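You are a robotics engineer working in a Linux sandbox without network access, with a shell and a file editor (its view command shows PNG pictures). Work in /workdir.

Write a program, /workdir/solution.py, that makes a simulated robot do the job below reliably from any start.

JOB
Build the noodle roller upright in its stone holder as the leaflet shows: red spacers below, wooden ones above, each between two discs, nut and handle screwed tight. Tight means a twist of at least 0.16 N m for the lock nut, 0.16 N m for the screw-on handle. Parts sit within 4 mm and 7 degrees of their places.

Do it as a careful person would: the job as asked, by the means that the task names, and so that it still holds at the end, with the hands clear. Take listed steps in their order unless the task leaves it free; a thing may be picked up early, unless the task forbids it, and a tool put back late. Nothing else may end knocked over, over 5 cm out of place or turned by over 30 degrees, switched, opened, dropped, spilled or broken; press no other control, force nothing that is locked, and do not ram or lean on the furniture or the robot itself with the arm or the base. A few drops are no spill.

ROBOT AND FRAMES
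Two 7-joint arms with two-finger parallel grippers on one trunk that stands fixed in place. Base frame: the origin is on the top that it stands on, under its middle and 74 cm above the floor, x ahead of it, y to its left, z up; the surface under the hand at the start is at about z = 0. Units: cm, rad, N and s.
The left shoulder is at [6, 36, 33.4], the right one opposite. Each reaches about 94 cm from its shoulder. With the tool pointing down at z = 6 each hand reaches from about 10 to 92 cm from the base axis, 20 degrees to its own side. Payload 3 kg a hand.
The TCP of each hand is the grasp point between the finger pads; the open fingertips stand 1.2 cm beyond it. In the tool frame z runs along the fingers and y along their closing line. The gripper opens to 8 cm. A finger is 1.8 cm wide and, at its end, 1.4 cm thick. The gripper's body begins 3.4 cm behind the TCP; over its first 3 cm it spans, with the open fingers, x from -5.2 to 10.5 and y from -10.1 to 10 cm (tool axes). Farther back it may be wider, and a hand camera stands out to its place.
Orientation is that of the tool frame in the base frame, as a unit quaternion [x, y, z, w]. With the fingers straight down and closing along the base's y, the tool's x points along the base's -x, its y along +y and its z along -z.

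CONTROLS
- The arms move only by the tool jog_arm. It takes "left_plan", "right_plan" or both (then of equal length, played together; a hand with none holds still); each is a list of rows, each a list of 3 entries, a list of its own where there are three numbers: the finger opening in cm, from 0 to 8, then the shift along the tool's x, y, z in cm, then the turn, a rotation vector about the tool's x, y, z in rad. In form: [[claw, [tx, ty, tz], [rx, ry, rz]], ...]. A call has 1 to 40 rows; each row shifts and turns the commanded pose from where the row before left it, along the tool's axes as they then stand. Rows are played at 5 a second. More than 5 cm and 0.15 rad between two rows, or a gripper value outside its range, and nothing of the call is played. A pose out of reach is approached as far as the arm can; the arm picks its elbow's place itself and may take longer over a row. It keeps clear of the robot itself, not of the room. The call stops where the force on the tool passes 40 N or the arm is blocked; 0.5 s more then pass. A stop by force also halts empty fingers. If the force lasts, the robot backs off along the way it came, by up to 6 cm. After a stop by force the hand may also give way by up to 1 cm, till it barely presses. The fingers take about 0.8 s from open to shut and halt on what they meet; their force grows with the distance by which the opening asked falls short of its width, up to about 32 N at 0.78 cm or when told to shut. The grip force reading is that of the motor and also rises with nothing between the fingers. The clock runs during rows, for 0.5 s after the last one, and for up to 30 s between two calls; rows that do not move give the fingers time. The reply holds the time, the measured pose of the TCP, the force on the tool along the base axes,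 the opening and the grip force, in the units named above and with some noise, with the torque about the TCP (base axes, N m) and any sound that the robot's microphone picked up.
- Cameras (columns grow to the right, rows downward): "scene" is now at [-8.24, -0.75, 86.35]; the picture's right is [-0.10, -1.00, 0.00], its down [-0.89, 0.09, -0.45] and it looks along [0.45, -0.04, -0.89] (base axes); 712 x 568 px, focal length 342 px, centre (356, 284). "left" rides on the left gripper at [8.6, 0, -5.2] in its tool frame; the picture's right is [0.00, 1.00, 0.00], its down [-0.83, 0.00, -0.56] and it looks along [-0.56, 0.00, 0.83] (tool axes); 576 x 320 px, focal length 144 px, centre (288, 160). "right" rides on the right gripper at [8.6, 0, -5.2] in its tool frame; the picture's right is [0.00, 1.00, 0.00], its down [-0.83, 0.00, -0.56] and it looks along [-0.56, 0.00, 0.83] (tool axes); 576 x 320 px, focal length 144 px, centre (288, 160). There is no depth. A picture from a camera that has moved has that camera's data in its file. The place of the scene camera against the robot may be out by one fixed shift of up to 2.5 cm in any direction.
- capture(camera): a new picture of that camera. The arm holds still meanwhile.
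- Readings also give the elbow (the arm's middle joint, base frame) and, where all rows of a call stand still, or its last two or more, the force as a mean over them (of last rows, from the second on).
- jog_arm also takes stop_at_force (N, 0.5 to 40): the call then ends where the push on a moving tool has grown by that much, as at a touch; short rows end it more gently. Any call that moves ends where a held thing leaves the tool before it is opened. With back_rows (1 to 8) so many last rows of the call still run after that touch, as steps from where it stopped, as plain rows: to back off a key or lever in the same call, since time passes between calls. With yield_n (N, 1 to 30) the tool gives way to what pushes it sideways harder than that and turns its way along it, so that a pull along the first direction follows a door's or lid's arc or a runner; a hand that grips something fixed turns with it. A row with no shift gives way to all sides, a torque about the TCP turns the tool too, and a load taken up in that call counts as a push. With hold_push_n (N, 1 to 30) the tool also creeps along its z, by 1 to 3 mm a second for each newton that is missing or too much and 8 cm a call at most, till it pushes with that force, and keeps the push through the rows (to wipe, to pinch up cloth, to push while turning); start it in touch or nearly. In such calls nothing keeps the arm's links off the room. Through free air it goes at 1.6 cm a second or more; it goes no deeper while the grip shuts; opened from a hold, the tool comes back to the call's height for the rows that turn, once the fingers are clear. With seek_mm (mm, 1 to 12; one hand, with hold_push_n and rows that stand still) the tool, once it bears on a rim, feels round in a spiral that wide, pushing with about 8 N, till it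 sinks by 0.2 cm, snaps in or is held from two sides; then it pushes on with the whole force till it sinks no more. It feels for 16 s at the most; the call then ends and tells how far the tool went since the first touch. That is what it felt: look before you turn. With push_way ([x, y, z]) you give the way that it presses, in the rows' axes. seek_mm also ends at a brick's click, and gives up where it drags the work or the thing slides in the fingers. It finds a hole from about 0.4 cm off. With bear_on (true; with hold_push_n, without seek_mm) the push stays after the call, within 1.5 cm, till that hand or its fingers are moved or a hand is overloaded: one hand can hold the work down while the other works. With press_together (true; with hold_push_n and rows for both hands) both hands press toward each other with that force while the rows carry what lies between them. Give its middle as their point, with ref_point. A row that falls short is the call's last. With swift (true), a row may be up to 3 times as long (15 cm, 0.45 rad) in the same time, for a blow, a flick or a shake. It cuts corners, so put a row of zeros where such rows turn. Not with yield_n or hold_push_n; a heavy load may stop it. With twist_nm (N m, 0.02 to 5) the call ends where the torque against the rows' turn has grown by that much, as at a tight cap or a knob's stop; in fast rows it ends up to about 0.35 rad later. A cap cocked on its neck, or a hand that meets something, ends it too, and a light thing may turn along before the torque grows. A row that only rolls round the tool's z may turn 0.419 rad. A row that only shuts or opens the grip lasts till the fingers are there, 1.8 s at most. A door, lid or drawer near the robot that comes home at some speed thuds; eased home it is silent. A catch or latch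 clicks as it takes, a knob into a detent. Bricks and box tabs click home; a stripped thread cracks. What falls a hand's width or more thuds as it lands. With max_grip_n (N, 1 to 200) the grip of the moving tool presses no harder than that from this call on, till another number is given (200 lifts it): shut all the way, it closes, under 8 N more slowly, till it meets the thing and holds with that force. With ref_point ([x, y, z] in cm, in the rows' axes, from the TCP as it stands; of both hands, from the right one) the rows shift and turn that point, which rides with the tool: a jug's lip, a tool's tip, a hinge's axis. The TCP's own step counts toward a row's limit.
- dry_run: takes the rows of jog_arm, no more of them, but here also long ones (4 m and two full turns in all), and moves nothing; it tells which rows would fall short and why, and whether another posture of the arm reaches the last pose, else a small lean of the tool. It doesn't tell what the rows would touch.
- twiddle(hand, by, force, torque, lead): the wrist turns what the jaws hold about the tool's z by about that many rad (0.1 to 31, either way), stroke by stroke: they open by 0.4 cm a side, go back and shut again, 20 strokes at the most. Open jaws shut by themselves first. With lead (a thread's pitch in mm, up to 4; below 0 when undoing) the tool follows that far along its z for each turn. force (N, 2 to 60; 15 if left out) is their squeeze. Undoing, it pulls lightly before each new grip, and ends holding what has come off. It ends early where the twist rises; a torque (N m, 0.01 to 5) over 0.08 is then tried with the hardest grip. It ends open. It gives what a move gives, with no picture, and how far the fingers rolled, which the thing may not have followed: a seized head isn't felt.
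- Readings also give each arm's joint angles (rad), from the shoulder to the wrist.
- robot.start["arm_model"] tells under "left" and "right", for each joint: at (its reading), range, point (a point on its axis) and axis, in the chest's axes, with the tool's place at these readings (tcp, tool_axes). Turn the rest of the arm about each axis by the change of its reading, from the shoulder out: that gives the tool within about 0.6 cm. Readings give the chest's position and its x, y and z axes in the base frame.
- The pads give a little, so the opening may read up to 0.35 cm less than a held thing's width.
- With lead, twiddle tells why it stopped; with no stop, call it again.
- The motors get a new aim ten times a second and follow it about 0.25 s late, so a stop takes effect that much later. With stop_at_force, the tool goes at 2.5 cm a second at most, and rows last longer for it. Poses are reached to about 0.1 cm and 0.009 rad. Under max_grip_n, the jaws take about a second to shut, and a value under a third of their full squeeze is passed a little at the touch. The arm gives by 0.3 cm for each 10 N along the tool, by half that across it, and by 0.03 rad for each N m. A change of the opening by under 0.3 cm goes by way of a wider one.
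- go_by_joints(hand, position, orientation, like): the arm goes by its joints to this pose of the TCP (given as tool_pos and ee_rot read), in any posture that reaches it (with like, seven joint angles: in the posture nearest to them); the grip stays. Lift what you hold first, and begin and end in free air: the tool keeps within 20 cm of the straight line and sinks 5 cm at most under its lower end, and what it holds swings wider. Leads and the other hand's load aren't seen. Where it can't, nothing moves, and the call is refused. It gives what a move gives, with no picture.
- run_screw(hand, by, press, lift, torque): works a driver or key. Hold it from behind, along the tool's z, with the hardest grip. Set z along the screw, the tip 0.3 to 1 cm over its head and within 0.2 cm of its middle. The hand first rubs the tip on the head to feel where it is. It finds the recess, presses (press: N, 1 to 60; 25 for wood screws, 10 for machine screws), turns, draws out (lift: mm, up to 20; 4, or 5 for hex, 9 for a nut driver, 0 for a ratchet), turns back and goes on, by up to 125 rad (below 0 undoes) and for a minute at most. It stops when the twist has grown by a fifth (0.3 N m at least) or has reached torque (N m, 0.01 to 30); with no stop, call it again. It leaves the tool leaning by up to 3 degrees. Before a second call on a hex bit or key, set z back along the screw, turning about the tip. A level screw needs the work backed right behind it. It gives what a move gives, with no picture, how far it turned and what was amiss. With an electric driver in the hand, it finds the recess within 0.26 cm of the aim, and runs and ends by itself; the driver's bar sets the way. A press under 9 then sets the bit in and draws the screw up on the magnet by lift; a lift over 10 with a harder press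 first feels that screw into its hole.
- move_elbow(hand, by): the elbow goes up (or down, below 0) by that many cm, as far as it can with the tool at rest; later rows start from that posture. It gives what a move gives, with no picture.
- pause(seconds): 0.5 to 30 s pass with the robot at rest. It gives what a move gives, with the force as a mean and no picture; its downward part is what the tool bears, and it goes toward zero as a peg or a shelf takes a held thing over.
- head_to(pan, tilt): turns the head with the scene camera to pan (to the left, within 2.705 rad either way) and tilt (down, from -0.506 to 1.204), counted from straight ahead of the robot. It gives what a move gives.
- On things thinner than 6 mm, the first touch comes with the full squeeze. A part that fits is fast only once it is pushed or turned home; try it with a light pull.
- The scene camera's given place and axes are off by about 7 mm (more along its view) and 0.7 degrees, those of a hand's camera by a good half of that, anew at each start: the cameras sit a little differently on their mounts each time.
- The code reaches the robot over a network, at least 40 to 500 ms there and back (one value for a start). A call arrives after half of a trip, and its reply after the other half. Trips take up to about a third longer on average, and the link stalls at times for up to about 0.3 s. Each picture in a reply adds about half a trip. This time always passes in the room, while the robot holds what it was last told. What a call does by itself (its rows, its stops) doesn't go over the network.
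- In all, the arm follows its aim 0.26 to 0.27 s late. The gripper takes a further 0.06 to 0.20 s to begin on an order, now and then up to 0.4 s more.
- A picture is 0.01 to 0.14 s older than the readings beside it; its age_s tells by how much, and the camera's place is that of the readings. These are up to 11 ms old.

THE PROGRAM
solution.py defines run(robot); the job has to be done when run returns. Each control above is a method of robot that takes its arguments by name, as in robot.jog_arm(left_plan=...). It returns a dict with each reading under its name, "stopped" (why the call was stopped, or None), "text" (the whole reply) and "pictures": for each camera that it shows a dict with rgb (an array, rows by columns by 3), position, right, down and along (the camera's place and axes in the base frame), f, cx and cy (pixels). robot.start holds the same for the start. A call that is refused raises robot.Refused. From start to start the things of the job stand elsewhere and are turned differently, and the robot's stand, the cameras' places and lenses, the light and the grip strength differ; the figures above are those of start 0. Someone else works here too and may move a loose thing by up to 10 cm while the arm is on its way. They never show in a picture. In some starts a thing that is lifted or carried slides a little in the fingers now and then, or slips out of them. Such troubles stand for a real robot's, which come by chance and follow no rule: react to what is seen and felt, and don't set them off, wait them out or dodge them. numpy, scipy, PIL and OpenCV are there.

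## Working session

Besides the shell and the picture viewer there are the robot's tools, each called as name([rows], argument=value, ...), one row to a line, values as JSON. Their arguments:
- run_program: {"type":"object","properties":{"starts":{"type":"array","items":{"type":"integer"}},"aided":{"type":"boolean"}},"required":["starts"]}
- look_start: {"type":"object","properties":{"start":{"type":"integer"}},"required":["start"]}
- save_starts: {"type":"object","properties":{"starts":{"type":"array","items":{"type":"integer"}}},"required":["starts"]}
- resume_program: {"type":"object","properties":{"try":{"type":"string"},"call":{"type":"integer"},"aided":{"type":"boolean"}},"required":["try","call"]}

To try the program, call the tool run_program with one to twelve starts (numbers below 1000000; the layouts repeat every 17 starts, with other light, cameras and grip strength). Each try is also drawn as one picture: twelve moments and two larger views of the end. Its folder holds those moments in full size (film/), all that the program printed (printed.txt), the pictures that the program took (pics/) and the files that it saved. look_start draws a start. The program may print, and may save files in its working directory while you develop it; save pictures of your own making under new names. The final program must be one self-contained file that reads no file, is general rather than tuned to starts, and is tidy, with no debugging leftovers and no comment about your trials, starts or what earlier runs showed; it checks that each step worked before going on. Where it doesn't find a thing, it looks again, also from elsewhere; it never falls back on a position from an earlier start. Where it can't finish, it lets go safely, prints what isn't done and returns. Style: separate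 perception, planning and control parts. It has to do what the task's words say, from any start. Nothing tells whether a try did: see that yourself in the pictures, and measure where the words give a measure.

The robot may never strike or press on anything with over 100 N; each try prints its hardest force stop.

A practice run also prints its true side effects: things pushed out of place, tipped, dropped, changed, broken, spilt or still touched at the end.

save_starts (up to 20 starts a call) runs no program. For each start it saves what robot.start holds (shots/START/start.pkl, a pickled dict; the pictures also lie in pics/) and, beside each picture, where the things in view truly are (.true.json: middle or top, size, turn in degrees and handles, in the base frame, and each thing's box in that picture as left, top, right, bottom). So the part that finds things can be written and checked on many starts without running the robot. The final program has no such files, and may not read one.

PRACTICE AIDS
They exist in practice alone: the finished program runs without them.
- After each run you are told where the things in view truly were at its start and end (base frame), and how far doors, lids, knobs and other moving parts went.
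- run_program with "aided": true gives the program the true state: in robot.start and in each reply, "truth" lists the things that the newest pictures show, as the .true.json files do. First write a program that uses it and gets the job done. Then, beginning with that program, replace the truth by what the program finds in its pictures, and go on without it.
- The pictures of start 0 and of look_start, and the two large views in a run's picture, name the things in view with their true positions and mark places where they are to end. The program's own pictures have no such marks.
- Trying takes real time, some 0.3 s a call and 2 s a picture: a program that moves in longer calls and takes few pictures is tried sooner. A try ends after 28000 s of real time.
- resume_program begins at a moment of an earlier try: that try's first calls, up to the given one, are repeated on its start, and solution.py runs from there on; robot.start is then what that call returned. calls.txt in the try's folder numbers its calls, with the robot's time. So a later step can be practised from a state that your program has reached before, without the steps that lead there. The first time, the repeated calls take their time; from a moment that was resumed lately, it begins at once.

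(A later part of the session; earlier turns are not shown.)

```bash
cd /workdir; cat src/e_job.py
```

```text
# ======================================================================================
# The job
# ======================================================================================

ATTEMPTS = 6
VIEWS = ((np.pi, 29.0), (-np.pi / 2, 20.0), (0.0, 24.0), (np.pi / 2, 19.0))    # yaw and distance
TRIALS = ((0, 0), (0, 0), (0.22, 0), (-0.22, 0), (0, 0.22), (0, -0.22), (0.45, 0), (-0.45, 0),
          (0.3, 0.3), (-0.3, 0.3), (0.3, -0.3), (-0.3, -0.3))                  # offsets over a hole
CRAMPED = 3.5               # a grasp that costs more than this leaves the hand little room
SHORT_SLIDE = 3.5           # a part may slide this far to its seat by itself
PAD_REACH = 1.1             # a part that has slid farther across the pads is taken anew
WRIST_START, STROKE = 0.8, np.pi
SNUG, TIGHT, ENOUGH = 0.1, 0.28, 0.2                                           # twists in N m


class Job:
    def __init__(self, robot):
        self.rig, self.layout = Rig(robot), Layout()
        self.left, self.right = self.rig.arms
        self.taken_at = None        # the pose in which the last part was taken
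        self.steadying = False      # whether the right hand holds the spindle
        self.tours = 0              # how often the hands have looked around

    def steps(self):
        """What is to be done, in order."""
        return ([("finding the parts", self.first_look), ("standing the spindle in the holder", self.stand_spindle)]
                + [(f"part {number} of the stack ({kind.name})", lambda kind=kind: self.stack(kind))
                   for number, kind in enumerate(STACK, 1)]
                + [(f"screwing the {kind.name} tight", lambda kind=kind: self.screw_on(kind)) for kind in (NUT, HANDLE)]
                + [("the last check", self.finish)])

    def attempt(self, name, step):
        """Does a step; after a setback it clears the hands, looks at everything again and starts over."""
        for attempt in range(ATTEMPTS):
            try:
                if attempt:
                    self.clear_hands()
                    self.look_around()
                step()
                return True
            except (Setback, self.rig.robot.Refused) as setback:
                print(f"Setback in {name}: {setback}")
        return False

    @property
    def room(self):
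        return room_of(self.layout)

    # ---- Looking

    def rest(self, arm):
        arm.reach(rest_moves(arm.side), self.room, "its rest")

    def first_look(self):
        if self.layout.holder is None:
            for arm in self.rig.arms:
                arm.shift(max(38 - arm.pose.p[2], 0) * UP)
            self.look_around()
        if self.layout.missing():
            raise Setback("not seen: " + ", ".join(kind.name for kind in self.layout.missing()))
        self.layout.pegs = [Thing(PEG, np.r_[thing.centre[:2], PEG.length / 2])
                            for thing in self.layout.loose if thing.kind is DISC]

    def look_around(self):
        """Looks from both rests and then from several sides, other ones each time.
        The views also trim the cameras' mounts."""
        layout, swing = self.layout, (0.0, 0.6, -0.6)[self.tours % 3]
        self.tours += 1
        for arm in self.rig.arms:
            self.rest(arm)
        overview, pictures = self.rig.look("scene", np.zeros(6)), []
        if not layout.survey(overview, [arm.look() for arm in self.rig.arms]):
            raise Setback("the leaflet or the holder is not to be seen")
        for arm, sign in zip(self.rig.arms, (1, -1)):
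            own = [thing.centre for thing in layout.loose if sign * (thing.centre[1] - layout.holder.centre[1]) > 0]
            spot = np.mean(own + [layout.holder.centre + 14 * sign * EY] * 3, 0)
            for yaw, distance in VIEWS:
                if arm.travel(view_moves(spot, yaw + swing, distance, self.room), self.room):
                    pictures.append(arm.look())
            self.rest(arm)
            pictures.append(arm.look())
        if layout.tip is None:
            layout.survey(overview, pictures)
            marks = [thing for thing in layout.loose if thing.upright and thing.kind in (DISC, RED, WOOD)]
            calibrate(marks + [layout.holder], pictures, [layout.leaflet])
        layout.survey(overview, pictures)

    # ---- Taking and putting back

    def approach(self, kind, moves, arms):
        """Brings the first of the arms that gets there over one of the grasps; returns it and the move."""
        for arm in arms if moves else ():
            if self.layout.disturbed(arm.look()):
                raise Setback("a part is no longer where it was")
            arm.grip(opening_for(kind), 1)
            move = arm.travel(moves, self.room)
            if move:
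                return arm, move
            self.rest(arm)
        return None

    def fetch(self, kind, arms):
        """Lifts a loose part of this kind; returns the arm that holds it."""
        found = self.approach(kind, grasp_moves(self.layout, kind), arms)
        if not found:
            raise Setback(f"no {kind.name} is within reach")
        return self.lift(*found)

    def take(self, arm, move):
        """Looks at the part once more, goes down round it and closes the fingers."""
        layout, name, planned = self.layout, move.thing.kind.name, move.way[0]
        if arm.pose.p[2] > planned.p[2] + HOVER + 1 and arm.feel((planned.p[2] + HOVER - arm.aim.p[2]) * UP):
            raise Setback(f"something is in the way above the {name}")
        picture = arm.look()
        thing = find_near(move.thing, [picture], layout.wedges(), layout.others(move.thing))
        if thing is None or np.linalg.norm(thing.centre - move.thing.centre) > 1.5 or layout.disturbed(picture):
            raise Setback(f"the {name} or a part beside it is no longer where it was")
        goal = grasp_pose(thing, turn_onto(move.thing.axis, thing.axis) @ planned.R, move.offset)
        if arm.line(Pose(np.r_[goal.p[:2], arm.aim.p[2]], goal.R)) or arm.feel(goal.p - arm.aim.p, 6.0):
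            if thing.kind is not DISC or arm.pose.apart(goal) > 0.7:
                raise Setback(f"the fingers did not get round the {name}")
            goal = Pose(np.r_[goal.p[:2], arm.pose.p[2] + 0.15], goal.R)     # it lies on the board
        arm.settle(np.zeros(3), goal.p, 0.12)
        pose = self.taken_at = arm.pose
        arm.grip(0.0)
        arm.held = thing.carried(pose.inverse())
        arm.held.axis[1] = 0.0
        arm.held.axis = unit(arm.held.axis) * (np.sign(arm.held.axis[0]) if not thing.upright else 1.0)
        arm.held.centre[1] = 0.0
        layout.loose.remove(move.thing)
        arm.check_hold()

    def lift(self, arm, move):
        self.take(arm, move)
        arm.shift(HOVER * UP, 1.8)
        return arm

    def put_down(self, arm):
        """Sets the spindle back where it lay, any other part on a free spot."""
        kind = arm.held.kind
        if kind is SPINDLE:
            self.layout.tip = None
            moves = [Move(self.taken_at.moved(rise * UP), [self.taken_at], 0.1 * rise) for rise in (HOVER, 2 * HOVER)]
        else:
            moves = setting_moves(self.layout, arm.held, arm.pose.p)
        move = arm.reach(moves, self.room, f"put the {kind.name} down")
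        arm.feel(move.goal.p - 0.4 * UP - arm.aim.p, 4.0)
        arm.shift(0.05 * UP)
        self.layout.loose.append(arm.held.carried(arm.pose))
        arm.release(opening_for(kind))
        arm.shift(HOVER * UP)

    def back_off(self, arm):
        """Draws a hand that is near something away from it."""
        if self.room.hand_gap([arm.pose], arm.hand())[0] < 3 or arm.pose.p[2] < 6:
            level_tool = abs(arm.pose.R[2, 2]) < 0.7 and not arm.held
            arm.feel(WAY_OUT * (-unit(arm.pose.R[:, 2] * (1, 1, 0)) if level_tool else UP), 15.0)

    def open_up(self, arm):
        """Opens a hand that carries nothing, and draws it away."""
        self.steadying = self.steadying and arm is not self.right
        if not arm.held:
            arm.grip(max(arm.claw, 4.8), 3)
        self.back_off(arm)

    def clear_hands(self):
        """Leaves both hands open, empty and away from things."""
        for arm in self.rig.arms:
            self.open_up(arm)
        for arm in self.rig.arms:
            if arm.held:
                self.rest(arm.other)
                self.put_down(arm)

    # ---- The spindle

    def fetch_spindle(self):
        """Lifts the spindle at its balance point. Where the hand has no room there, it first draws it clear."""
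        layout = self.layout
        for _ in range(3):
            roomy = [move for move in grasp_moves(layout, SPINDLE) if move.cost < CRAMPED]
            found = self.approach(SPINDLE, roomy, self.rig.arms)
            if found:
                return self.lift(*found)
            found = self.approach(SPINDLE, pulling_moves(layout), self.rig.arms)
            if not found:
                break
            arm, move = found
            self.take(arm, move)
            arm.shift(move.goal.p - move.way[0].p + 0.2 * UP, 0.5, stop_at_force=8.0)
            arm.feel(-0.2 * UP)
            layout.loose.append(arm.held.carried(arm.pose))
            arm.release(opening_for(SPINDLE))
            arm.shift(HOVER * UP)
        return self.fetch(SPINDLE, self.rig.arms)

    def stand_spindle(self):
        if self.layout.tip is None:
            self.insert_spindle(self.fetch_spindle())
        self.sight_tip(self.left)

    def insert_spindle(self, arm):
        layout = self.layout
        mouth = layout.holder.centre + HOLDER.length / 2 * UP
        moves = upright_moves(arm.held, mouth, 4.0, HOLDER.length - BORE_FLOOR)
        arm.reach(clear_moves(moves, self.room, hand_balls(arm.width), 0.5), self.room, "the holder")
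        self.sight_spindle(arm)
        mouth = layout.holder.centre + HOLDER.length / 2 * UP
        layout.tip = np.r_[mouth[:2], TIP_HEIGHT]     # should it slip now, it may end up standing
        held = arm.held.carried(arm.pose)
        arm.line(arm.aim.turned(turn_vector(turn_onto(held.axis, UP)), held.foot))
        for offset in TRIALS[1:]:
            arm.settle(arm.held.foot, mouth + 1.6 * np.r_[offset, 0] + 0.8 * UP)
            arm.feel((BORE_FLOOR - mouth[2] - 1.6) * UP, 6.0)
            if arm.held.carried(arm.pose).foot[2] < BORE_FLOOR + 1.0:
                break
            arm.shift(1.0 * UP)
        else:
            raise Setback("the spindle does not go into the holder")
        layout.tip = np.r_[arm.held.carried(arm.pose).centre[:2], TIP_HEIGHT]
        arm.release(4.0)
        self.back_off(arm)
        self.rest(arm)

    def sight_spindle(self, arm):
        """Has the other hand's camera look at the holder and at the grip that hangs over it."""
        layout, watcher, pictures = self.layout, arm.other, []
        sign = 1 if watcher is self.right else -1
        for bearing in (sign * 0.75, sign * 1.85):
            if watcher.travel(view_moves(layout.holder.centre + 6 * UP, bearing, 27.0, self.room, 0.4), self.room):
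                pictures.append(watcher.look())
        self.rest(watcher)
        held = arm.held.carried(arm.pose)
        grip = locate(held.piece(GRIP, GRIP_AT), pictures, np.diag([1.2, 1.2, 0.5]))
        holder = locate(layout.holder, pictures, level(0.4))
        if grip is None or holder is None:
            raise Setback("the holder or the spindle's grip is not where it should be")
        pinch = held.centre + ((arm.pose.p - held.centre) @ held.axis) * held.axis
        axis = unit(pinch - grip.centre)
        layout.holder = holder
        arm.held = Thing(SPINDLE, grip.centre - GRIP_AT * axis, axis).carried(arm.pose.inverse())

    def sight_tip(self, arm):
        """Finds the standing spindle's tip from above, from two sides."""
        layout, pictures = self.layout, []
        for yaw in (-np.pi / 2, np.pi):
            if arm.travel(view_moves(layout.tip, yaw, 13.5, self.room), self.room):
                pictures.append(arm.look())
        self.rest(arm)
        tip = find_tip(layout, pictures, 0.8)
        if tip is None:
            layout.tip = None
            raise Setback("the spindle does not stand in the holder")
        layout.tip = tip

    # ---- Discs and spacers

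    def sight_load(self, arm, missed):
        """Looks past the held part at the tip, and at how the part sits in the fingers. The picture
        cannot tell a slide across the fingers from one along them: for all but a disc that takes a touch."""
        layout, kind = self.layout, arm.held.kind
        arm.settle(arm.held.foot, layout.tip + LOOK_HEIGHT * UP + arm.aim.R @ looking_shift(arm.held), 0.5)
        picture, pose = arm.look(), arm.pose
        tip = find_tip(layout, [picture], 0.25)
        if tip is None:
            raise Setback("the spindle's tip is not where it was")
        layout.tip = tip if np.linalg.norm(tip - layout.tip) > 0.2 else (tip + layout.tip) / 2
        if kind is DISC or missed and kind is not HANDLE:
            seen = find_held(arm.held, pose, picture)
            if abs(seen.centre[0]) > PAD_REACH if seen else missed:
                raise Setback(f"the {kind.name} has slid in the fingers")
            if seen and (missed or np.linalg.norm(seen.centre - arm.held.centre) > 0.3):
                arm.held = seen

    def slide_on(self, arm, depth, enough, lower=False):
        """Brings the held part down over the tip by `depth` at most; returns by how much, once that is `enough`.
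        A part that comes down on the tip tells by that how deep it hangs in the fingers."""
        layout, kind = self.layout, arm.held.kind
        moves = threading_moves(arm.held, layout.tip, depth)
        move = arm.reach(lowering_moves(layout, arm.held, moves) if lower else moves, self.room, "the spindle's tip")
        sideways = move.entry.R[:, 1]
        for number, offset in enumerate(TRIALS):
            heights = [0.9, -depth]
            if number < 2:
                self.sight_load(arm, missed=number > 0)
                heights.insert(0, LOOK_HEIGHT)
            over = layout.tip + offset[0] * np.cross(UP, sideways) + offset[1] * sideways
            for height, next_height in zip(heights, heights[1:]):
                arm.settle(arm.held.foot, over + height * UP, 0.3 if height == LOOK_HEIGHT else 0.06)
                if arm.feel((next_height - height) * UP, 4.0):
                    break
            sunk = layout.tip[2] - arm.held.carried(arm.pose).foot[2]
            if sunk > enough:
                return sunk
            if sunk < -0.15:
                arm.held = arm.held.at(arm.held.centre + sunk * arm.held.axis)
            arm.shift(0.9 * UP)
        raise Setback(f"the {kind.name} does not go over the tip")

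    def lower(self, arm):
        """Takes a part down the spindle to its seat. The tip would meet a hand that points down, so the
        hand first swings round the part, which the spindle keeps level between lightly closed fingers."""
        pivot = arm.pose.to_base(pinch_of(arm.held))
        held, arm.held = arm.held.carried(arm.pose), None
        arm.grip(0.0, 2, LIGHT_GRIP)
        for _ in range(3):
            if not arm.follow(swing_poses(arm.aim, pivot, 10), rate=0.08, stop_at_force=15.0):
                break
        goal = arm.aim.moved((self.layout.stack_top() + LET_GO - held.foot[2]) * UP)
        for _ in range(4):
            if not arm.line(goal, 0.5, stop_at_force=12.0) or arm.pose.apart(goal) < 1.5:
                break
            arm.shift(0.4 * UP)

    def lies_on_stack(self, kind):
        """Looks from either side whether a part of this kind is the stack's top."""
        layout = self.layout
        for arm, yaw in zip(self.rig.arms, (-np.pi / 2, np.pi / 2)):
            moves = view_moves(np.r_[layout.tip[:2], layout.stack_top()], yaw, 20.0, self.room, 0.3)
            seen = arm.travel(moves, self.room) and layout.shows_on_top(arm.look(), kind)
            self.rest(arm)
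            if seen:
                return True
        return False

    def stack(self, kind):
        """Adds a part to the stack, unless one that is gone from the table has already fallen onto it."""
        layout = self.layout
        if layout.missing()[kind] and self.lies_on_stack(kind):
            return layout.mounted.append(kind)
        sides = [thing.centre[1] - layout.holder.centre[1] for thing in layout.loose if thing.kind is kind]
        arm = self.fetch(kind, self.rig.arms[::1 if sides and np.median(sides) > -6 else -1])
        depth = 1.5 + kind.length / 2
        deep = TIP_HEIGHT - depth - layout.stack_top() > SHORT_SLIDE
        self.slide_on(arm, depth, 1.1, deep)
        if deep:
            self.lower(arm)
        arm.release(opening_for(kind))
        self.back_off(arm)
        if not layout.shows_on_top(arm.look(), kind):
            raise Setback(f"the {kind.name} does not show on top of the stack")
        self.rest(arm)
        layout.mounted.append(kind)

    # ---- Nut and handle

    def steady(self):
        """The right hand takes the spindle's grip so that it cannot turn along."""
        arm = self.right
        arm.grip(5.0, 1)
        move = arm.reach(steadying_moves(self.layout), self.room, "the spindle's grip")
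        way = unit(move.goal.p - move.entry.p)
        if arm.feel(move.goal.p - 2 * way - arm.aim.p):
            raise Setback("the hand met something beside the holder")
        arm.settle(np.zeros(3), move.goal.p - 2 * way)
        if arm.feel(2 * way, 4.0):
            raise Setback("the hand met something beside the spindle's grip")
        arm.settle(np.zeros(3), move.goal.p, 0.1)
        arm.grip(0.0)
        if abs(arm.width - 2.5) > 0.35:
            raise Setback("the fingers do not hold the spindle's grip")
        self.steadying = True

    def turn_over(self):
        """The right hand takes the left hand's part by its other end and puts it down."""
        giver, taker = self.rig.arms
        giver.shift(WAY_OUT * UP)
        self.open_up(taker)
        self.rest(taker)
        giver.reach(offering_moves(giver.held), self.room, "the other hand")
        part = giver.held.carried(giver.pose)
        taker.reach(accepting_moves(part, giver.pose), self.room, "the other hand")
        middle = (FINGERTIP + 0.18 - part.kind.length / 2) * UP
        for short in (2.5, 0.0):
            goal = part.centre - short * part.axis
            if taker.feel(goal - taker.pose.to_base(middle)):
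                raise Setback("the hands do not get to each other")
            taker.settle(middle, goal, 0.1)
        taker.grip(0.0)
        taker.held = Thing(part.kind, middle, -UP)
        taker.check_hold()
        giver.release(opening_for(part.kind))
        giver.shift(1.5 * HOVER * part.axis)
        self.rest(giver)
        self.put_down(taker)
        self.rest(taker)

    def put_on_thread(self, kind):
        """Sets a part on the start of the thread. The nut's thread takes from one end only, and
        its ends look alike: a nut that slips past the thread is turned over."""
        arm, depth = self.left, TIP_HEIGHT - (SEATS[kind] + TRAVEL - kind.length / 2)
        for _ in range(3):
            self.fetch(kind, [arm])
            if not self.steadying:
                self.rest(arm)
                self.steady()
            if self.slide_on(arm, depth + 0.75, 0.6 * depth) < depth + 0.45 or kind is not NUT:
                arm.release(opening_for(kind))
                return self.back_off(arm)
            self.turn_over()
        raise Setback(f"the {kind.name} does not take the thread")

    def feel_height(self, arm, kind):
        """Touches the top of the part on the thread from above; returns how far it is over its seat."""
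        arm.grip(1.9 if kind is NUT else 0.5)
        touching = np.r_[self.layout.tip[:2], SEATS[kind] + kind.length / 2 + FINGERTIP]
        arm.settle(np.zeros(3), touching + (TRAVEL + 1.2) * UP, 0.12)
        arm.feel(-(TRAVEL + 2.0) * UP, 4.0)
        height = arm.pose.p[2] - touching[2]
        arm.shift(0.5 * UP)
        return height

    def screw_on(self, kind):
        layout, arm = self.layout, self.left
        if kind not in layout.mounted and not layout.missing()[kind]:
            self.put_on_thread(kind)
        layout.mounted += [kind] * (kind not in layout.mounted)
        if not self.steadying:
            self.steady()
        poses = [Pose(np.r_[layout.tip[:2], SEATS[kind] + kind.length / 2], pointing_down(yaw)) for yaw in YAWS]
        arm.reach([Move(pose.moved(HOVER * UP), [pose]) for pose in poses], self.room, f"the {kind.name}", WRIST_START)
        height = self.feel_height(arm, kind)
        if height < -0.5:
            layout.mounted.remove(kind)
            raise Setback(f"the {kind.name} does not sit on the thread")
        self.screw_down(arm, Thing(kind, np.r_[layout.tip[:2], SEATS[kind] + min(height, TRAVEL + 0.1)]))
        if self.feel_height(arm, kind) > 0.4:
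            raise Setback(f"the {kind.name} is tight above its seat")
        arm.shift(HOVER * UP)
        self.rest(arm)

    def screw_down(self, arm, part):
        """Turns the part on the thread, stroke by stroke, until it is home and tight."""
        kind, lead = part.kind, PITCH * STROKE / (2 * np.pi)
        above = 2.0 if kind is HANDLE else 0.85
        arm.grip(opening_for(kind))
        if arm.feel(part.centre + above * UP - arm.aim.p):
            raise Setback(f"the fingers met something beside the {kind.name}")
        for _ in range(int((part.centre[2] - SEATS[kind]) / lead) + 8):
            arm.settle(above * UP, part.centre, 0.12)
            arm.grip(0.0)
            if abs(arm.width - 2 * kind.radius) > 0.5:
                raise Setback(f"the fingers miss the {kind.name}")
            start, advance = arm.aim, np.clip(part.centre[2] - SEATS[kind], 0.0, lead)
            snug = arm.roll(STROKE, advance, twist_nm=SNUG)
            part.centre = part.centre - advance * UP
            tight = snug and self.tighten(arm)
            arm.grip(4.0, 2)
            if tight:
                arm.shift((kind.length / 2 + FINGERTIP + TRAVEL + 1.2 - above) * UP)
                return
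            turned = turn_vector(start.R.T @ arm.aim.R @ turn(-STROKE / 2 * UP))[2] + STROKE / 2
            arm.roll(-turned, rate=0.4)
        raise Setback(f"the {kind.name} does not come tight")

    def tighten(self, arm):
        """Turns on in small steps until the twist is well over what is asked; tells whether it got there."""
        twists = []
        for _ in range(12):
            arm.roll(0.05, rate=0.025, still=5)
            twists.append(arm.read("wrist_torque")[2])
            if len(twists) > 1 and np.mean(twists[-2:]) > TIGHT:
                return True
        return np.mean(twists[-4:]) > ENOUGH

    def finish(self):
        """Lets go and looks whether the roller stands upright by itself."""
        layout, arm = self.layout, self.left
        self.clear_hands()
        self.rest(self.right)
        handle = Thing(HANDLE, np.r_[layout.tip[:2], SEATS[HANDLE]])
        arm.reach(view_moves(handle.centre, -np.pi / 2, 20.0, self.room, 0.3), self.room, "a view of the roller")
        handle = locate(handle, [arm.look()], level(0.5))
        self.rest(arm)
        if handle is None or np.linalg.norm((handle.centre - layout.holder.centre)[:2]) > 1.5:
            raise Setback("the handle is not to be seen over the holder")


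def run(robot):
    job = Job(robot)
    steps = job.steps()
    for number, (name, step) in enumerate(steps):
        if not job.attempt(name, step):
            job.attempt("letting go", job.clear_hands)
            print("Not done: " + "; ".join(name for name, _ in steps[number:]))
            return
    print("The roller stands in its holder, with the nut and the handle tight.")
```

```bash
cd /workdir; cat src/b_see.py
```

```text
# ======================================================================================
# Perception
# ======================================================================================

# The mix of red, green and blue in which each colour stands out; for greys, plain brightness.
TONES = {"red": (1, -0.5, -0.5), "green": (-0.8, 1, -0.2), "gold": (0.4, 0.6, -1), "wood": (0.7, 0.3, -0.8),
         "steel": (0.3, 0.4, 0.3), "stone": (0.3, 0.4, 0.3)}
GREYS = ("steel", "stone")
ASKEW = 0.19                # a disc that seems to tilt less than this lies level
TABLE = np.mgrid[10:48:1.5, -45:40:1.5, 0:1].reshape(3, -1).T


def sample(image, pixels):
    """Values of an image between its pixels."""
    return ndimage.map_coordinates(image, np.moveaxis(pixels[..., ::-1], -1, 0), order=1, mode="nearest")


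class Picture:
    """One picture of a camera. `mount` is the camera's shift and turn against its stated
    place; it is shared by all pictures of that camera, so a better value improves them all."""
    COARSE = 4

    def __init__(self, shot, mount, balls):
        self.stated = Pose(np.array(shot["position"], float),
                           Rotation.from_matrix(np.array([shot["right"], shot["down"], shot["along"]]).T).as_matrix())
        self.mount, self.focal, self.middle = mount, shot["f"], np.array([shot["cx"], shot["cy"]]) - 0.5
        self.size = np.array(shot["rgb"].shape[1::-1])
        self.robot_depth = self._depth_of(*balls)
        self.rgb = self._balanced(shot["rgb"].astype(np.float32))
        self.maps = {}

    def camera(self, mount=None):
        mount = self.mount if mount is None else mount
        return Pose(self.stated.to_base(mount[:3]), self.stated.R @ turn(mount[3:]))

    def project(self, points, mount=None):
        local = self.camera(mount).to_tool(points)
        return self.middle + self.focal * local[..., :2] / local[..., 2:].clip(0.5)

    def rays(self, pixels):
        flat = (pixels - self.middle) / self.focal
        return unit(np.concatenate([flat, np.ones_like(flat[..., :1])], -1)) @ self.camera().R.T

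    def inside(self, pixels, border=2):
        return ((pixels >= border) & (pixels < self.size - 1 - border)).all(-1)

    def sees(self, points, wedges=()):
        """Whether points are in the picture and hidden neither by the robot nor by the leaflet."""
        camera, pixels = self.camera(), self.project(points)
        lines = points - camera.p
        cells = (np.clip(pixels, 0, self.size - 1) / self.COARSE).astype(int)
        clear = np.linalg.norm(lines, axis=-1) < self.robot_depth[cells[..., 1], cells[..., 0]]
        for normals, offsets in wedges:
            slope = lines @ normals.T
            share = (offsets - normals @ camera.p) / np.where(slope == 0, 1e-9, slope)
            clear &= np.where(slope < 0, share, 0).max(-1) > np.where(slope >= 0, share, 1).min(-1).clip(None, 1)
        return clear & self.inside(pixels) & (lines @ camera.R[:, 2] > 1.5)

    def _depth_of(self, centres, radii):
        grid = np.stack(np.meshgrid(*(np.arange(0, n, self.COARSE) + self.COARSE / 2 for n in self.size)), -1)
        offsets = centres - self.camera().p
        outside = np.linalg.norm(offsets, axis=1) > radii + 1
        along = self.rays(grid) @ offsets[outside].T
        hit = (along > 0) & ((offsets[outside] ** 2).sum(1) - along ** 2 < radii[outside] ** 2)
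        return np.where(hit, along, np.inf).min(-1)

    def _balanced(self, rgb):
        """The picture with the table turned neutral grey."""
        pixels = self.project(TABLE[self.sees(TABLE)]).round().astype(int)
        table = rgb[pixels[:, 1], pixels[:, 0]] if len(pixels) > 60 else rgb[::4, ::4].reshape(-1, 3)
        logs = np.log(table + 4)
        return rgb / np.exp(np.median(logs - logs[:, 1:2], 0))

    def tone(self, colour):
        if ("tone", colour) not in self.maps:
            self.maps["tone", colour] = ndimage.gaussian_filter(self.rgb @ np.float32(TONES[colour]), 0.7)
        return self.maps["tone", colour]

    def edges(self):
        """Edge directions as doubled angles, with a length from 0 (flat) to 1 (sharp)."""
        if "edges" not in self.maps:
            down, right = np.gradient(self.tone("steel"))
            slope = right + 1j * down
            self.maps["edges"] = ndimage.gaussian_filter(slope ** 2 / (np.abs(slope) ** 2 + 12), 0.7)
        return self.maps["edges"]

    def glints(self):
        """How fast the brightness changes, from 0 to 1; 0 on coloured parts."""
        if "glints" not in self.maps:
            slope = np.hypot(*np.gradient(np.log(ndimage.gaussian_filter(self.rgb.min(-1), 0.7) + 10)))
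            coloured = ndimage.maximum_filter(self.mask("red") + self.mask("green") + self.mask("gold"), 3) > 0
            self.maps["glints"] = (slope / 0.12).clip(0, 1) * ~coloured
        return self.maps["glints"]

    def mask(self, colour):
        """1 where the picture has this colour, else 0."""
        if ("mask", colour) not in self.maps:
            logs = np.log(ndimage.gaussian_filter(self.rgb, (0.6, 0.6, 0)) + 4)
            a, b = logs[..., 0] - logs[..., 1], logs[..., 1] - logs[..., 2]
            masks = {"red": a - 1.5 * b.clip(0) > 0.3, "green": (a < -0.2) & (b > 0),
                     "gold": (b > 0.42) & (b > 2.1 * a) & (a > -0.05),
                     "wood": (a > 0.04) & (a < 0.4) & (b > 0.12) & (b < 0.6) & (b > 1.1 * a) & (b < 3 * a),
                     "paper": (a + 2 * b > 0.1) & (a + 2 * b < 0.42)}
            masks["gold"] |= ndimage.binary_dilation(masks["gold"], iterations=3) & (logs[..., 1] > 5.25)    # glints
            self.maps.update({("mask", name): mask.astype(np.float32) for name, mask in masks.items()})
        return self.maps["mask", colour]


def trace(corners, spacing):
    """Evenly spaced points on a closed convex curve and their outward normals."""
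    hull = cv2.convexHull(corners.astype(np.float32))[:, 0].astype(float)
    steps = np.roll(hull, -1, 0) - hull
    lengths = np.linalg.norm(steps, axis=1).clip(1e-6)
    ends = np.cumsum(lengths)
    count = int(np.clip(ends[-1] / spacing, 12, 110))
    marks = (np.arange(count) + 0.5) * ends[-1] / count
    side = np.searchsorted(ends, marks)
    along = steps[side] / lengths[side, None]
    return hull[side] + along * (marks - ends[side] + lengths[side])[:, None], along[:, ::-1] * (1, -1)


def outline(picture, thing):
    """Pixels and normals of a thing's edges, and which of them belong to its silhouette."""
    kind = thing.kind
    curves = [trace(picture.project(np.vstack([thing.ring(*ring) for ring in kind.rings])), 1.2)]
    height = (picture.camera().p - thing.centre) @ thing.axis
    if abs(height) > kind.length / 2 + 1:
        faces = [trace(picture.project(thing.ring(np.sign(height) * kind.length / 2, r)), 1.2) for r in kind.face]
        hull = curves[0][0].astype(np.float32)
        for pixels, normals in faces:
            depth = np.array([cv2.pointPolygonTest(hull, tuple(pixel), True) for pixel in pixels])
            curves.append((pixels[depth > 1.2], normals[depth > 1.2]))
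    pixels, normals = (np.vstack(part) for part in zip(*curves))
    return pixels, normals, np.arange(len(pixels)) < len(curves[0][0])


@dataclass
class Sighting:
    """Where the middle of a thing lies in a picture; `weight` turns a pixel error into standard errors."""
    picture: Picture
    pixel: np.ndarray
    weight: np.ndarray
    support: float

    def error(self, centre, mount=None):
        return self.weight @ (self.picture.project(centre, mount) - self.pixel)


def edge_strength(picture, colour, pixels, normals, rim):
    """How sharp an edge crosses each normal, from 0 to 1; a coloured rim has to fall off outward."""
    def slope(image):
        return sample(image, pixels - 0.7 * normals) - sample(image, pixels + 0.7 * normals)

    strength = np.abs(slope(picture.tone("steel")))
    if colour not in GREYS:
        strength = np.where(rim, slope(picture.tone(colour)).clip(0), 0.5 * strength)
    return strength * picture.inside(pixels)


def sight(picture, thing, reach, wedges=()):
    """Finds a thing's outline within `reach` cm of where it is expected; None if it is not there."""
    if not picture.sees(thing.centre, wedges):
        return None
    pixels, normals, rim = outline(picture, thing)
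    scale = picture.focal / picture.camera().to_tool(thing.centre)[2]
    wave = 0.2 * scale if thing.kind is DISC else 0.0
    span = max(reach * scale, 1.5)
    steps = np.linspace(-span, span, min(2 * int(span) + 3, 45))
    shifts = np.stack(np.meshgrid(steps, steps), -1).reshape(-1, 2)
    strength = edge_strength(picture, thing.kind.colour, pixels + shifts[:, None], normals, rim)
    scores = (strength / (strength + 10)).mean(1).reshape(len(steps), -1)
    scores = ndimage.gaussian_filter(scores, 0.5 * wave / (steps[1] - steps[0]), mode="nearest").ravel()
    shift = shifts[np.argmax(scores * (1 - 0.15 * (shifts ** 2).sum(1) / span ** 2))]
    middle = picture.project(thing.centre)
    stretch = (normals[:, :, None] * (pixels - middle)[:, None]).reshape(-1, 4)
    design = np.column_stack([normals, rim, stretch])
    prior = np.r_[0.3, 0.3, 2.0, np.full(4, 60.0 if thing.kind is DISC else 1000.0)]
    fit = np.r_[shift, np.zeros(5)]
    for width in (2.5, 1.8, 1.5):
        offsets = np.linspace(-1, 1, 25) * (width + 1.5 * wave)
        start = pixels + fit[:2] + (design[:, 2:] @ fit[2:])[:, None] * normals
        strength = edge_strength(picture, thing.kind.colour, start + offsets[:, None, None] * normals, normals, rim)
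        peak = strength.max(0).clip(1e-3)
        crest = (strength - 0.7 * peak).clip(0) * (np.abs(offsets[:, None] - offsets[strength.argmax(0)]) < 1.2)
        found = offsets @ crest / crest.sum(0).clip(1e-6)
        trust = peak ** 2 / (peak ** 2 + 25) * (strength[[0, -1]].max(0) < 0.95 * peak)
        step = np.zeros(7)
        for _ in range(4):
            weights = trust / (1 + ((found - design @ step) / (0.6 + wave)) ** 2)
            normal = design.T @ (weights[:, None] * design) + np.diag(prior)
            step = np.linalg.solve(normal, design.T @ (weights * found) - prior * np.r_[0, 0, fit[2:]])
        fit += step
    information = np.linalg.inv(np.linalg.inv(normal)[:2, :2] * (0.8 + wave) ** 2 + 0.15 ** 2 * np.eye(2))
    return Sighting(picture, middle + fit[:2], np.linalg.cholesky(information).T, weights.mean())


def locate(thing, pictures, ways, wedges=(), support=0.35):
    """Moves a thing to where the pictures show it; None if they do not.
    Each row of `ways` is a direction in which it may be off, as long as its likely error."""
    ways, found = np.array(ways, float), thing
    for reach in (2 * np.linalg.norm(ways, axis=1).max(), 0.25):
        sightings = [sight(picture, found, reach, wedges) for picture in pictures]
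        sightings = [sighting for sighting in sightings if sighting and sighting.support > support]
        if not sightings:
            return None

        def errors(x):
            return np.concatenate([sighting.error(thing.centre + x @ ways) for sighting in sightings] + [x])

        found = thing.at(thing.centre + least_squares(errors, np.zeros(len(ways)), loss="soft_l1", f_scale=2).x @ ways)
    return found


def level(doubt):
    """The ways in which a thing at a known height may be off."""
    return doubt * np.array([EX, EY])


def calibrate(things, pictures, wedges=()):
    """Improves the cameras' mounts and the things' places until all pictures agree.
    The things stand at known heights, and the pictures look at them from several sides."""
    mounts = list({id(picture.mount): picture.mount for picture in pictures}.values())
    spread = np.tile([0.25, 0.25, 0.5, 0.006, 0.006, 0.006], len(mounts))
    for reach in (1.0, 0.4):
        seen = [(k, [id(m) for m in mounts].index(id(picture.mount)), sight(picture, thing, reach, wedges))
                for picture in pictures for k, thing in enumerate(things)
                if picture.focal * thing.kind.radius / np.linalg.norm(thing.centre - picture.stated.p) > 4
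                and picture.sees(thing.ring(thing.kind.length / 2, thing.kind.radius, 8), wedges).all()]
        seen = [entry for entry in seen if entry[2] and entry[2].support > 0.6]
        before = np.array([thing.centre for thing in things])

        def errors(x):
            trial, shifts = x[:len(spread)].reshape(-1, 6), x[len(spread):].reshape(-1, 2)
            centres = before + np.column_stack([shifts, np.zeros(len(shifts))])
            return np.concatenate([sighting.error(centres[k], trial[m]) for k, m, sighting in seen]
                                  + [x[:len(spread)] / spread, 0.3 * shifts.ravel()])

        x = least_squares(errors, np.r_[np.ravel(mounts), np.zeros(2 * len(things))], loss="soft_l1",
                          f_scale=1.5, x_scale=np.r_[spread, np.full(2 * len(things), 0.3)], max_nfev=15).x
        for mount, better in zip(mounts, x[:len(spread)].reshape(-1, 6)):
            mount[:] = better
        for thing, shift in zip(things, x[len(spread):].reshape(-1, 2)):
            thing.centre = thing.centre + (*shift, 0)


def table_grid(height, step, around=None, radius=0.0):
    """Points at one height over the whole table, or within `radius` of a point."""
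    if around is None:
        return np.mgrid[4:67:step, -66:48:step, height:height + 0.5].reshape(3, -1).T
    offsets = np.mgrid[-radius:radius + 1e-6:step, -radius:radius + 1e-6:step, 0:1].reshape(3, -1).T
    return offsets + (*around[:2], height)


def vote(pictures, centres, radius, wedges, *scores):
    """The mean over the pictures that show each centre, near ones first, of the summed score(picture, centres)."""
    total, weights = np.zeros(len(centres)), np.full(len(centres), 0.03 * len(pictures))
    for picture in pictures:
        seen = picture.sees(centres, wedges)
        size = picture.focal * radius / np.linalg.norm(centres[seen] - picture.stated.p, axis=1)
        weight = ((size - 1.5) / 5).clip(0, 1)
        total[seen] += weight * sum(score(picture, centres[seen]) for score in scores)
        weights[seen] += weight
    return total / weights


def colour_score(kind, axis):
    """Scores how well a patch of the kind's colour fills its silhouette and no more."""
    low, high = kind.rings[0][0], kind.rings[-1][0]
    angles = np.arange(12)[:, None, None] * np.pi / 6 + 0.1

    def score(picture, centres):
        rays = centres - picture.stated.p
        first = unit(np.cross(rays, axis + 1e-3 * EX))
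        ways = np.cos(angles) * first + np.sin(angles) * unit(np.cross(rays, first))
        along = (ways @ axis)[..., None]
        middle = centres + (low + high) / 2 * axis
        rim = kind.radius * unit(ways - along * axis) + (high - low) / 2 * np.tanh(4 * along) * axis
        margin = 0.35 + 1.5 * np.linalg.norm(rays, axis=1, keepdims=True) / picture.focal
        mask = picture.mask(kind.colour)
        inner = sample(mask, picture.project(middle + np.array([0.8, 0.55])[:, None, None, None] * rim))
< truncated lines 281-286 >
...is):
    """Scores what tells how a part is turned: the dark bore in a spacer's end, the edges of a handle's ferrule."""
    def ferrule(picture, centres):
        points = np.vstack([Thing(kind, np.zeros(3), axis).ring(FERRULE_AT + along, 0.8, 6) for along in (-0.5, 0)])
        return 0.3 * sample(np.abs(picture.edges()), picture.project(centres[:, None] + points)).mean(1)

    def bore(picture, centres):
        facing = unit(picture.stated.p - centres) @ axis
        ends = centres + np.sign(facing)[:, None] * kind.length / 2 * axis
        brightness, ring = picture.tone("steel"), Thing(kind, np.zeros(3), axis).ring(0.0, 0.95, 8)
        around = np.percentile(sample(brightness, picture.project(ends[:, None] + ring)), 20, axis=1)
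        return (1 - sample(brightness, picture.project(ends)) / (around + 1)).clip(0, 0.3) * (np.abs(facing) > 0.3)

    if kind is HANDLE and axis[2] < 0.7:
        return ferrule
    return bore if kind.face else lambda picture, centres: 0.0


def edge_score(*curves):
    """Scores how well edges run along some curves, each given as points from the centre."""
    def score(picture, centres):
        total = 0.0
        for curve in curves:
            pixels = picture.project(centres[:, None] + curve)
            steps = np.diff(pixels, axis=1) @ (1, 1j)
            edges = sample(picture.edges(), (pixels[:, 1:] + pixels[:, :-1]) / 2)
            total -= (edges * np.exp(-2j * np.angle(steps))).real.mean(1) / len(curves)
        return total

    return score


def face_score(kind):
    """Scores the rings on the top face of an upright grey thing."""
    rings = [Thing(kind, np.zeros(3)).ring(kind.length / 2, radius, count)
             for radius, count in zip(kind.face, (12, 24))]
    return edge_score(*(np.vstack([ring, ring[:1]]) for ring in rings))


def glint_score(picture, centres):
    """Scores glints on the nut's top and calm round it, for the nut may mirror the very grey of the table."""
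    nut = Thing(NUT, np.zeros(3))
    top, around = np.vstack([nut.ring(0.55, 0.55, 6), nut.ring(0.55, 1.2, 12)]), nut.ring(0.0, 2.6, 12)
    on, off = (sample(picture.glints(), picture.project(centres[:, None] + points)).mean(1) for points in (top, around))
    return on - off


def best_apart(scores, centres, floor, apart, count):
    """Numbers of the best-scoring centres that lie apart from each other."""
    chosen, scores = [], scores.copy()
    while len(chosen) < count and len(scores) and scores.max() > floor:
        chosen.append(int(np.argmax(scores)))
        scores[np.linalg.norm((centres - centres[chosen[-1]])[:, :2], axis=1) < apart] = -1
    return chosen


def rest_poses(kind):
    """The heights and axes at which a loose part can rest."""
    if kind is DISC:
        return [(PEG_HEIGHT, UP), (kind.length / 2, UP)]
    lying = [(kind.radius, heading(angle)) for angle in np.arange(24 if kind is HANDLE else 12) * np.pi / 12]
    return lying if kind is GRIP else [(kind.length / 2, UP)] + lying


def poses_like(thing):
    """The heights and axes at which a thing rests much as it did."""
    swings = [0.0] if thing.upright else [0.0, -0.12, 0.12, -0.24, 0.24]
    return [(thing.centre[2], turn(swing * UP) @ thing.axis) for swing in swings]


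def clear_of(grid, taken):
    rods = [rod for thing in taken for rod in thing.rods()]
    return grid[(rod_distance(grid, rods) > 0.6) & (trunk_distance(grid) > 1.5)]


def find_coloured(kind, pictures, wedges, count, taken=(), like=None):
    """Up to `count` parts of one kind, the clearest first, away from the things already taken.
    With `like`, only those that lie near that thing and rest as it does."""
    def coloured(picture, points):
        return sample(ndimage.maximum_filter(picture.mask(kind.colour), 3), picture.project(points))

    places, scores, things = {}, [], []
    for number, (height, axis) in enumerate(poses_like(like) if like else rest_poses(kind)):
        if height not in places:
            grid = table_grid(height, 0.35, like and like.centre, 3.0)
            places[height] = clear_of(grid[vote(pictures, grid, kind.radius, wedges, coloured) > 0.45], taken)
        votes = vote(pictures, places[height], kind.radius, wedges, colour_score(kind, axis), end_score(kind, axis))
        votes -= 0.05 * (number > 0 and kind is not GRIP)
        for k in best_apart(votes, places[height], 0.4, 2.0, count + 3):
            scores.append(votes[k])
            things.append(Thing(kind, places[height][k], axis))
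    centres = np.array([thing.centre for thing in things])
    apart = max(1.8 * kind.radius, 0.7 * kind.length)
    return [things[k] for k in best_apart(np.array(scores), centres, 0.4, apart, count)]


def find_askew(disc, pictures, wedges):
    """A disc with its true height and tilt, for after a fall it may lean on a peg or on the board's edge."""
    pictures = [picture for picture in pictures if picture.sees(disc.ring(0.0, DISC.radius, 8), wedges).all()
                and np.linalg.norm(disc.centre - picture.stated.p) < 56]
    if len(pictures) < 3:
        return disc
    circle, random = Thing(DISC, np.zeros(3)).ring(0.0, 1.0, 20), np.random.default_rng(0)
    masks = [ndimage.gaussian_filter(picture.mask("gold"), 1.2) for picture in pictures]
    mean, spread = np.r_[disc.centre, 0, 0], np.array([0.6, 0.6, 0.8, 0.3, 0.3])
    for _ in range(9):
        trials = random.normal(mean, spread, (200, 5))
        spokes = np.einsum("nij,kj->nki", turn(trials[:, 3:] @ (EX, EY)), circle)
        inner, outer = (trials[:, None, :3] + radius * spokes for radius in (2.3, 3.0))
        scores = sum(sample(mask, picture.project(inner)) - sample(mask, picture.project(outer))
                     for mask, picture in zip(masks, pictures)).mean(1)
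        best = trials[np.argsort(-scores)[:25]]
        mean, spread = best.mean(0), 1.15 * best.std(0)
    if np.linalg.norm(mean[3:]) > ASKEW:
        return Thing(DISC, mean[:3], turn(mean[3:] @ (EX, EY)) @ UP)
    heights = [height for height, _ in rest_poses(DISC) if abs(height - mean[2]) < 0.45]
    return Thing(DISC, np.r_[mean[:2], (heights or mean[2:])[0]])


def find_grey(kind, pictures, wedges, taken=(), around=None):
    """The holder or the nut, away from the things already taken; None if nothing looks like it."""
    grid = clear_of(table_grid(kind.length / 2, 0.3 if kind is NUT else 0.5, around, 3.0), taken)
    scores, least = ([face_score(kind), glint_score], 0.52) if kind is NUT else ([face_score(kind)], 0.25)
    votes = vote(pictures, grid, kind.radius, wedges, *scores)
    return Thing(kind, grid[np.argmax(votes)]) if len(grid) and votes.max() > least else None


def find_spindle(pictures, wedges, like=None):
    """The lying spindle: a green grip with a straight shaft leading from it."""
    best, found = 0.3, None
    for grip in find_coloured(GRIP, pictures, wedges, 2, like=like and like.piece(GRIP, GRIP_AT)):
        grip = locate(grip, pictures, level(0.4), wedges) or grip
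        bearing = np.arctan2(grip.axis[1], grip.axis[0])
        for angle in bearing + np.add.outer([0, np.pi], np.radians(np.arange(-16, 16.1, 0.6))).ravel():
            axis = unit(heading(angle) + SPINDLE_SLOPE * UP)
            spindle = Thing(SPINDLE, grip.centre - GRIP_AT * axis, axis)
            sides = [np.linspace(-7, 12, 20)[:, None] * axis + side * heading(angle + np.pi / 2)
                     for side in (-0.45, 0.45)]
            score = vote(pictures, spindle.centre[None], GRIP.radius, wedges, edge_score(*sides))[0]
            if score > best:
                best, found = score, spindle
    grip = found and locate(found.piece(GRIP, GRIP_AT), pictures, [0.8 * found.axis * (1, 1, 0)], wedges)
    return grip.piece(SPINDLE, -GRIP_AT) if grip else found


def leaflet_score(pictures, feet, yaw, band):
    """Scores how well the paper's warm white ends along the leaflet's foot and the lower part of its sides."""
    back, along = heading(yaw), heading(yaw + np.pi / 2)
    rise = unit(LEAFLET_LEAN * back + LEAFLET_HEIGHT * UP)
    edges = [(np.linspace(-0.47, 0.47, 16)[:, None] * LEAFLET_WIDTH * along, rise, -back)]
    edges += [(np.arange(2, 14, 1.5)[:, None] * rise + LEAFLET_WIDTH / 2 * side, -side, side) for side in (along, -along)]
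    total, count = 0.0, 10.0
    for picture in pictures:
        for line, *ways in edges:
            on, off = (sample(picture.mask("paper"), picture.project(feet[:, None] + line + band * way)) for way in ways)
            seen = picture.sees(feet[:, None] + line)
            total, count = total + ((on - off) * seen).sum(1), count + seen.sum(1)
    return total / count


def fit_leaflet(pictures, foot, yaw, band, spans):
    """The best foot and yaw within `spans` (along x, along y, of the turn) of the given ones, and their score."""
    xs, ys, turns = (np.arange(-span, span + 1e-6, step * band) for span, step in zip(spans, (0.7, 0.7, 0.03)))
    feet, yaws = foot + np.stack(np.meshgrid(xs, ys, 0.0), -1).reshape(-1, 3), yaw + turns
    scores = np.array([leaflet_score(pictures, feet, angle, band) for angle in yaws])
    good_yaws, good_feet = np.nonzero(scores > scores.max() - 0.02)
    return feet[good_feet].mean(0), yaws[good_yaws].mean(), scores.max()


def find_leaflet(overview, pictures):
    """The leaflet as a wedge, roughly from the overview and then from the hands' pictures; None if it does not show."""
    foot, yaw, score = fit_leaflet([overview], np.array([51.0, -8.0, 0.0]), 0.0, 1.3, (15, 32, 0.4))
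    for band, spans in ((1.0, (4.9, 4.9, 0.06)), (0.5, (0.7, 0.7, 0.015))):
        foot, yaw, _ = fit_leaflet([overview, *pictures], foot, yaw, band, spans)
    return leaflet_wedge(foot, yaw) if score > 0.45 else None


def find_near(thing, pictures, wedges, others):
    """A loose thing again, close to where it was; None if it is gone."""
    if thing.kind is SPINDLE:
        found = find_spindle(pictures, wedges, thing)
        along = found and (found.centre - thing.centre) @ found.axis
        return found and found.at(found.centre - along * (abs(along) < 2) * found.axis)
    if thing.kind.colour in GREYS:
        rough = find_grey(thing.kind, pictures, wedges, others, thing.centre)
    else:
        rough = next(iter(find_coloured(thing.kind, pictures, wedges, 1, others, thing)), None)
    return rough and locate(rough, pictures, level(0.12 * thing.kind.radius + 0.15), wedges)


def find_tip(layout, pictures, doubt):
    """The standing spindle's tip near where it was, by its thread or by the nut on it; None if it does not show."""
    kind, height = (NUT, SEATS[NUT]) if NUT in layout.mounted else (THREAD, TIP_HEIGHT - THREAD.length / 2)
    mark = locate(Thing(kind, np.r_[layout.tip[:2], height]), pictures, level(doubt), support=0.3)
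    return mark and np.r_[mark.centre[:2], TIP_HEIGHT]


def find_held(held, pose, picture):
    """A held part again, in tool axes; None if it does not show."""
    across = np.cross(pose.R[:, 1], pose.R @ held.axis)
    found = locate(held.carried(pose), [picture], [0.4 * across, 0.05 * pose.R[:, 1]])
    return found and found.carried(pose.inverse())


def share_coloured(picture, colours, points):
    """The share of the points that show one of the colours."""
    return np.max([sample(picture.mask(colour), picture.project(points)) for colour in colours], 0).mean()


@dataclass
class Layout:
    """Where things stand. `tip` is known once the spindle stands; `mounted` is what it carries.
    The `pegs` of the discs' board are where the discs were first seen."""
    leaflet: tuple = None
    holder: Thing = None
    loose: list = field(default_factory=list)
    tip: np.ndarray = None
    mounted: list = field(default_factory=list)
    pegs: list = field(default_factory=list)

    def wanted(self):
        """How many parts of each kind should lie about."""
        return Counter(STACK + [NUT, HANDLE] + [SPINDLE] * (self.tip is None)) - Counter(self.mounted)

    def missing(self):
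        return self.wanted() - Counter(thing.kind for thing in self.loose)

    def stack_top(self):
        return COLLAR_TOP + sum(kind.length for kind in self.mounted)

    def wedges(self):
        """What may hide a loose part."""
        wedges = [self.leaflet, column(self.holder.centre, HOLDER.radius, HOLDER.length)]
        if self.tip is not None:
            wedges += [column(self.tip, DISC.radius + 0.4, self.stack_top() + WOOD.length)]
        return wedges

    def others(self, thing):
        return [other for other in self.loose if other is not thing]

    def survey(self, overview, pictures):
        """Finds everything afresh in the hands' pictures; tells whether the leaflet and the holder show."""
        self.leaflet = find_leaflet(overview, pictures) or self.leaflet
        holder = self.leaflet and find_grey(HOLDER, pictures, [self.leaflet])
        if holder is None:
            return False
        holder = locate(holder, pictures, level(0.5), [self.leaflet]) or holder
        if self.tip is not None and np.linalg.norm(holder.centre - self.holder.centre) > 0.6:
            self.tip = self.tip + holder.centre - self.holder.centre
        self.holder, wanted = holder, self.wanted()
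        wedges = self.wedges()
        found = [find_spindle(pictures, wedges)] if wanted[SPINDLE] else []
        for kind in (DISC, RED, WOOD, HANDLE):
            found += find_coloured(kind, pictures, wedges, wanted[kind], [holder, *filter(None, found)])
        if wanted[NUT]:
            found.append(find_grey(NUT, pictures, wedges, [holder, *self.pegs, *filter(None, found)]))
        found = [find_askew(thing, pictures, wedges) if thing.kind is DISC and self.pegs else thing
                 for thing in filter(None, found)]
        self.loose = [thing if thing.kind is SPINDLE else locate(thing, pictures, level(0.3), wedges) or thing
                      for thing in found]
        return True

    def disturbed(self, picture):
        """Whether the picture shows bare table where a coloured part should lie."""
        for thing in self.loose:
            body = thing.piece(GRIP, GRIP_AT) if thing.kind is SPINDLE else thing
            points = body.ring(0.2 * body.kind.length, 0.7 * body.kind.radius, 12)
            size = picture.focal * body.kind.radius / np.linalg.norm(body.centre - picture.stated.p)
            if body.kind.colour not in GREYS and size > 4 and picture.sees(points, self.wedges()).all():
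                if share_coloured(picture, ("red", "green", "gold", "wood"), points) < 0.1:
                    return True
        return False

    def shows_on_top(self, picture, kind):
        """Whether a part of this kind lies on top of the stack."""
        top = Thing(kind, np.r_[self.tip[:2], self.stack_top() + kind.length])
        points = top.ring(0.0, 1.9 if not self.mounted else 1.05, 24)
        near = (points - top.centre) @ (picture.stated.p - top.centre) > 0
        return share_coloured(picture, [kind.colour], points[near]) > 0.4
```

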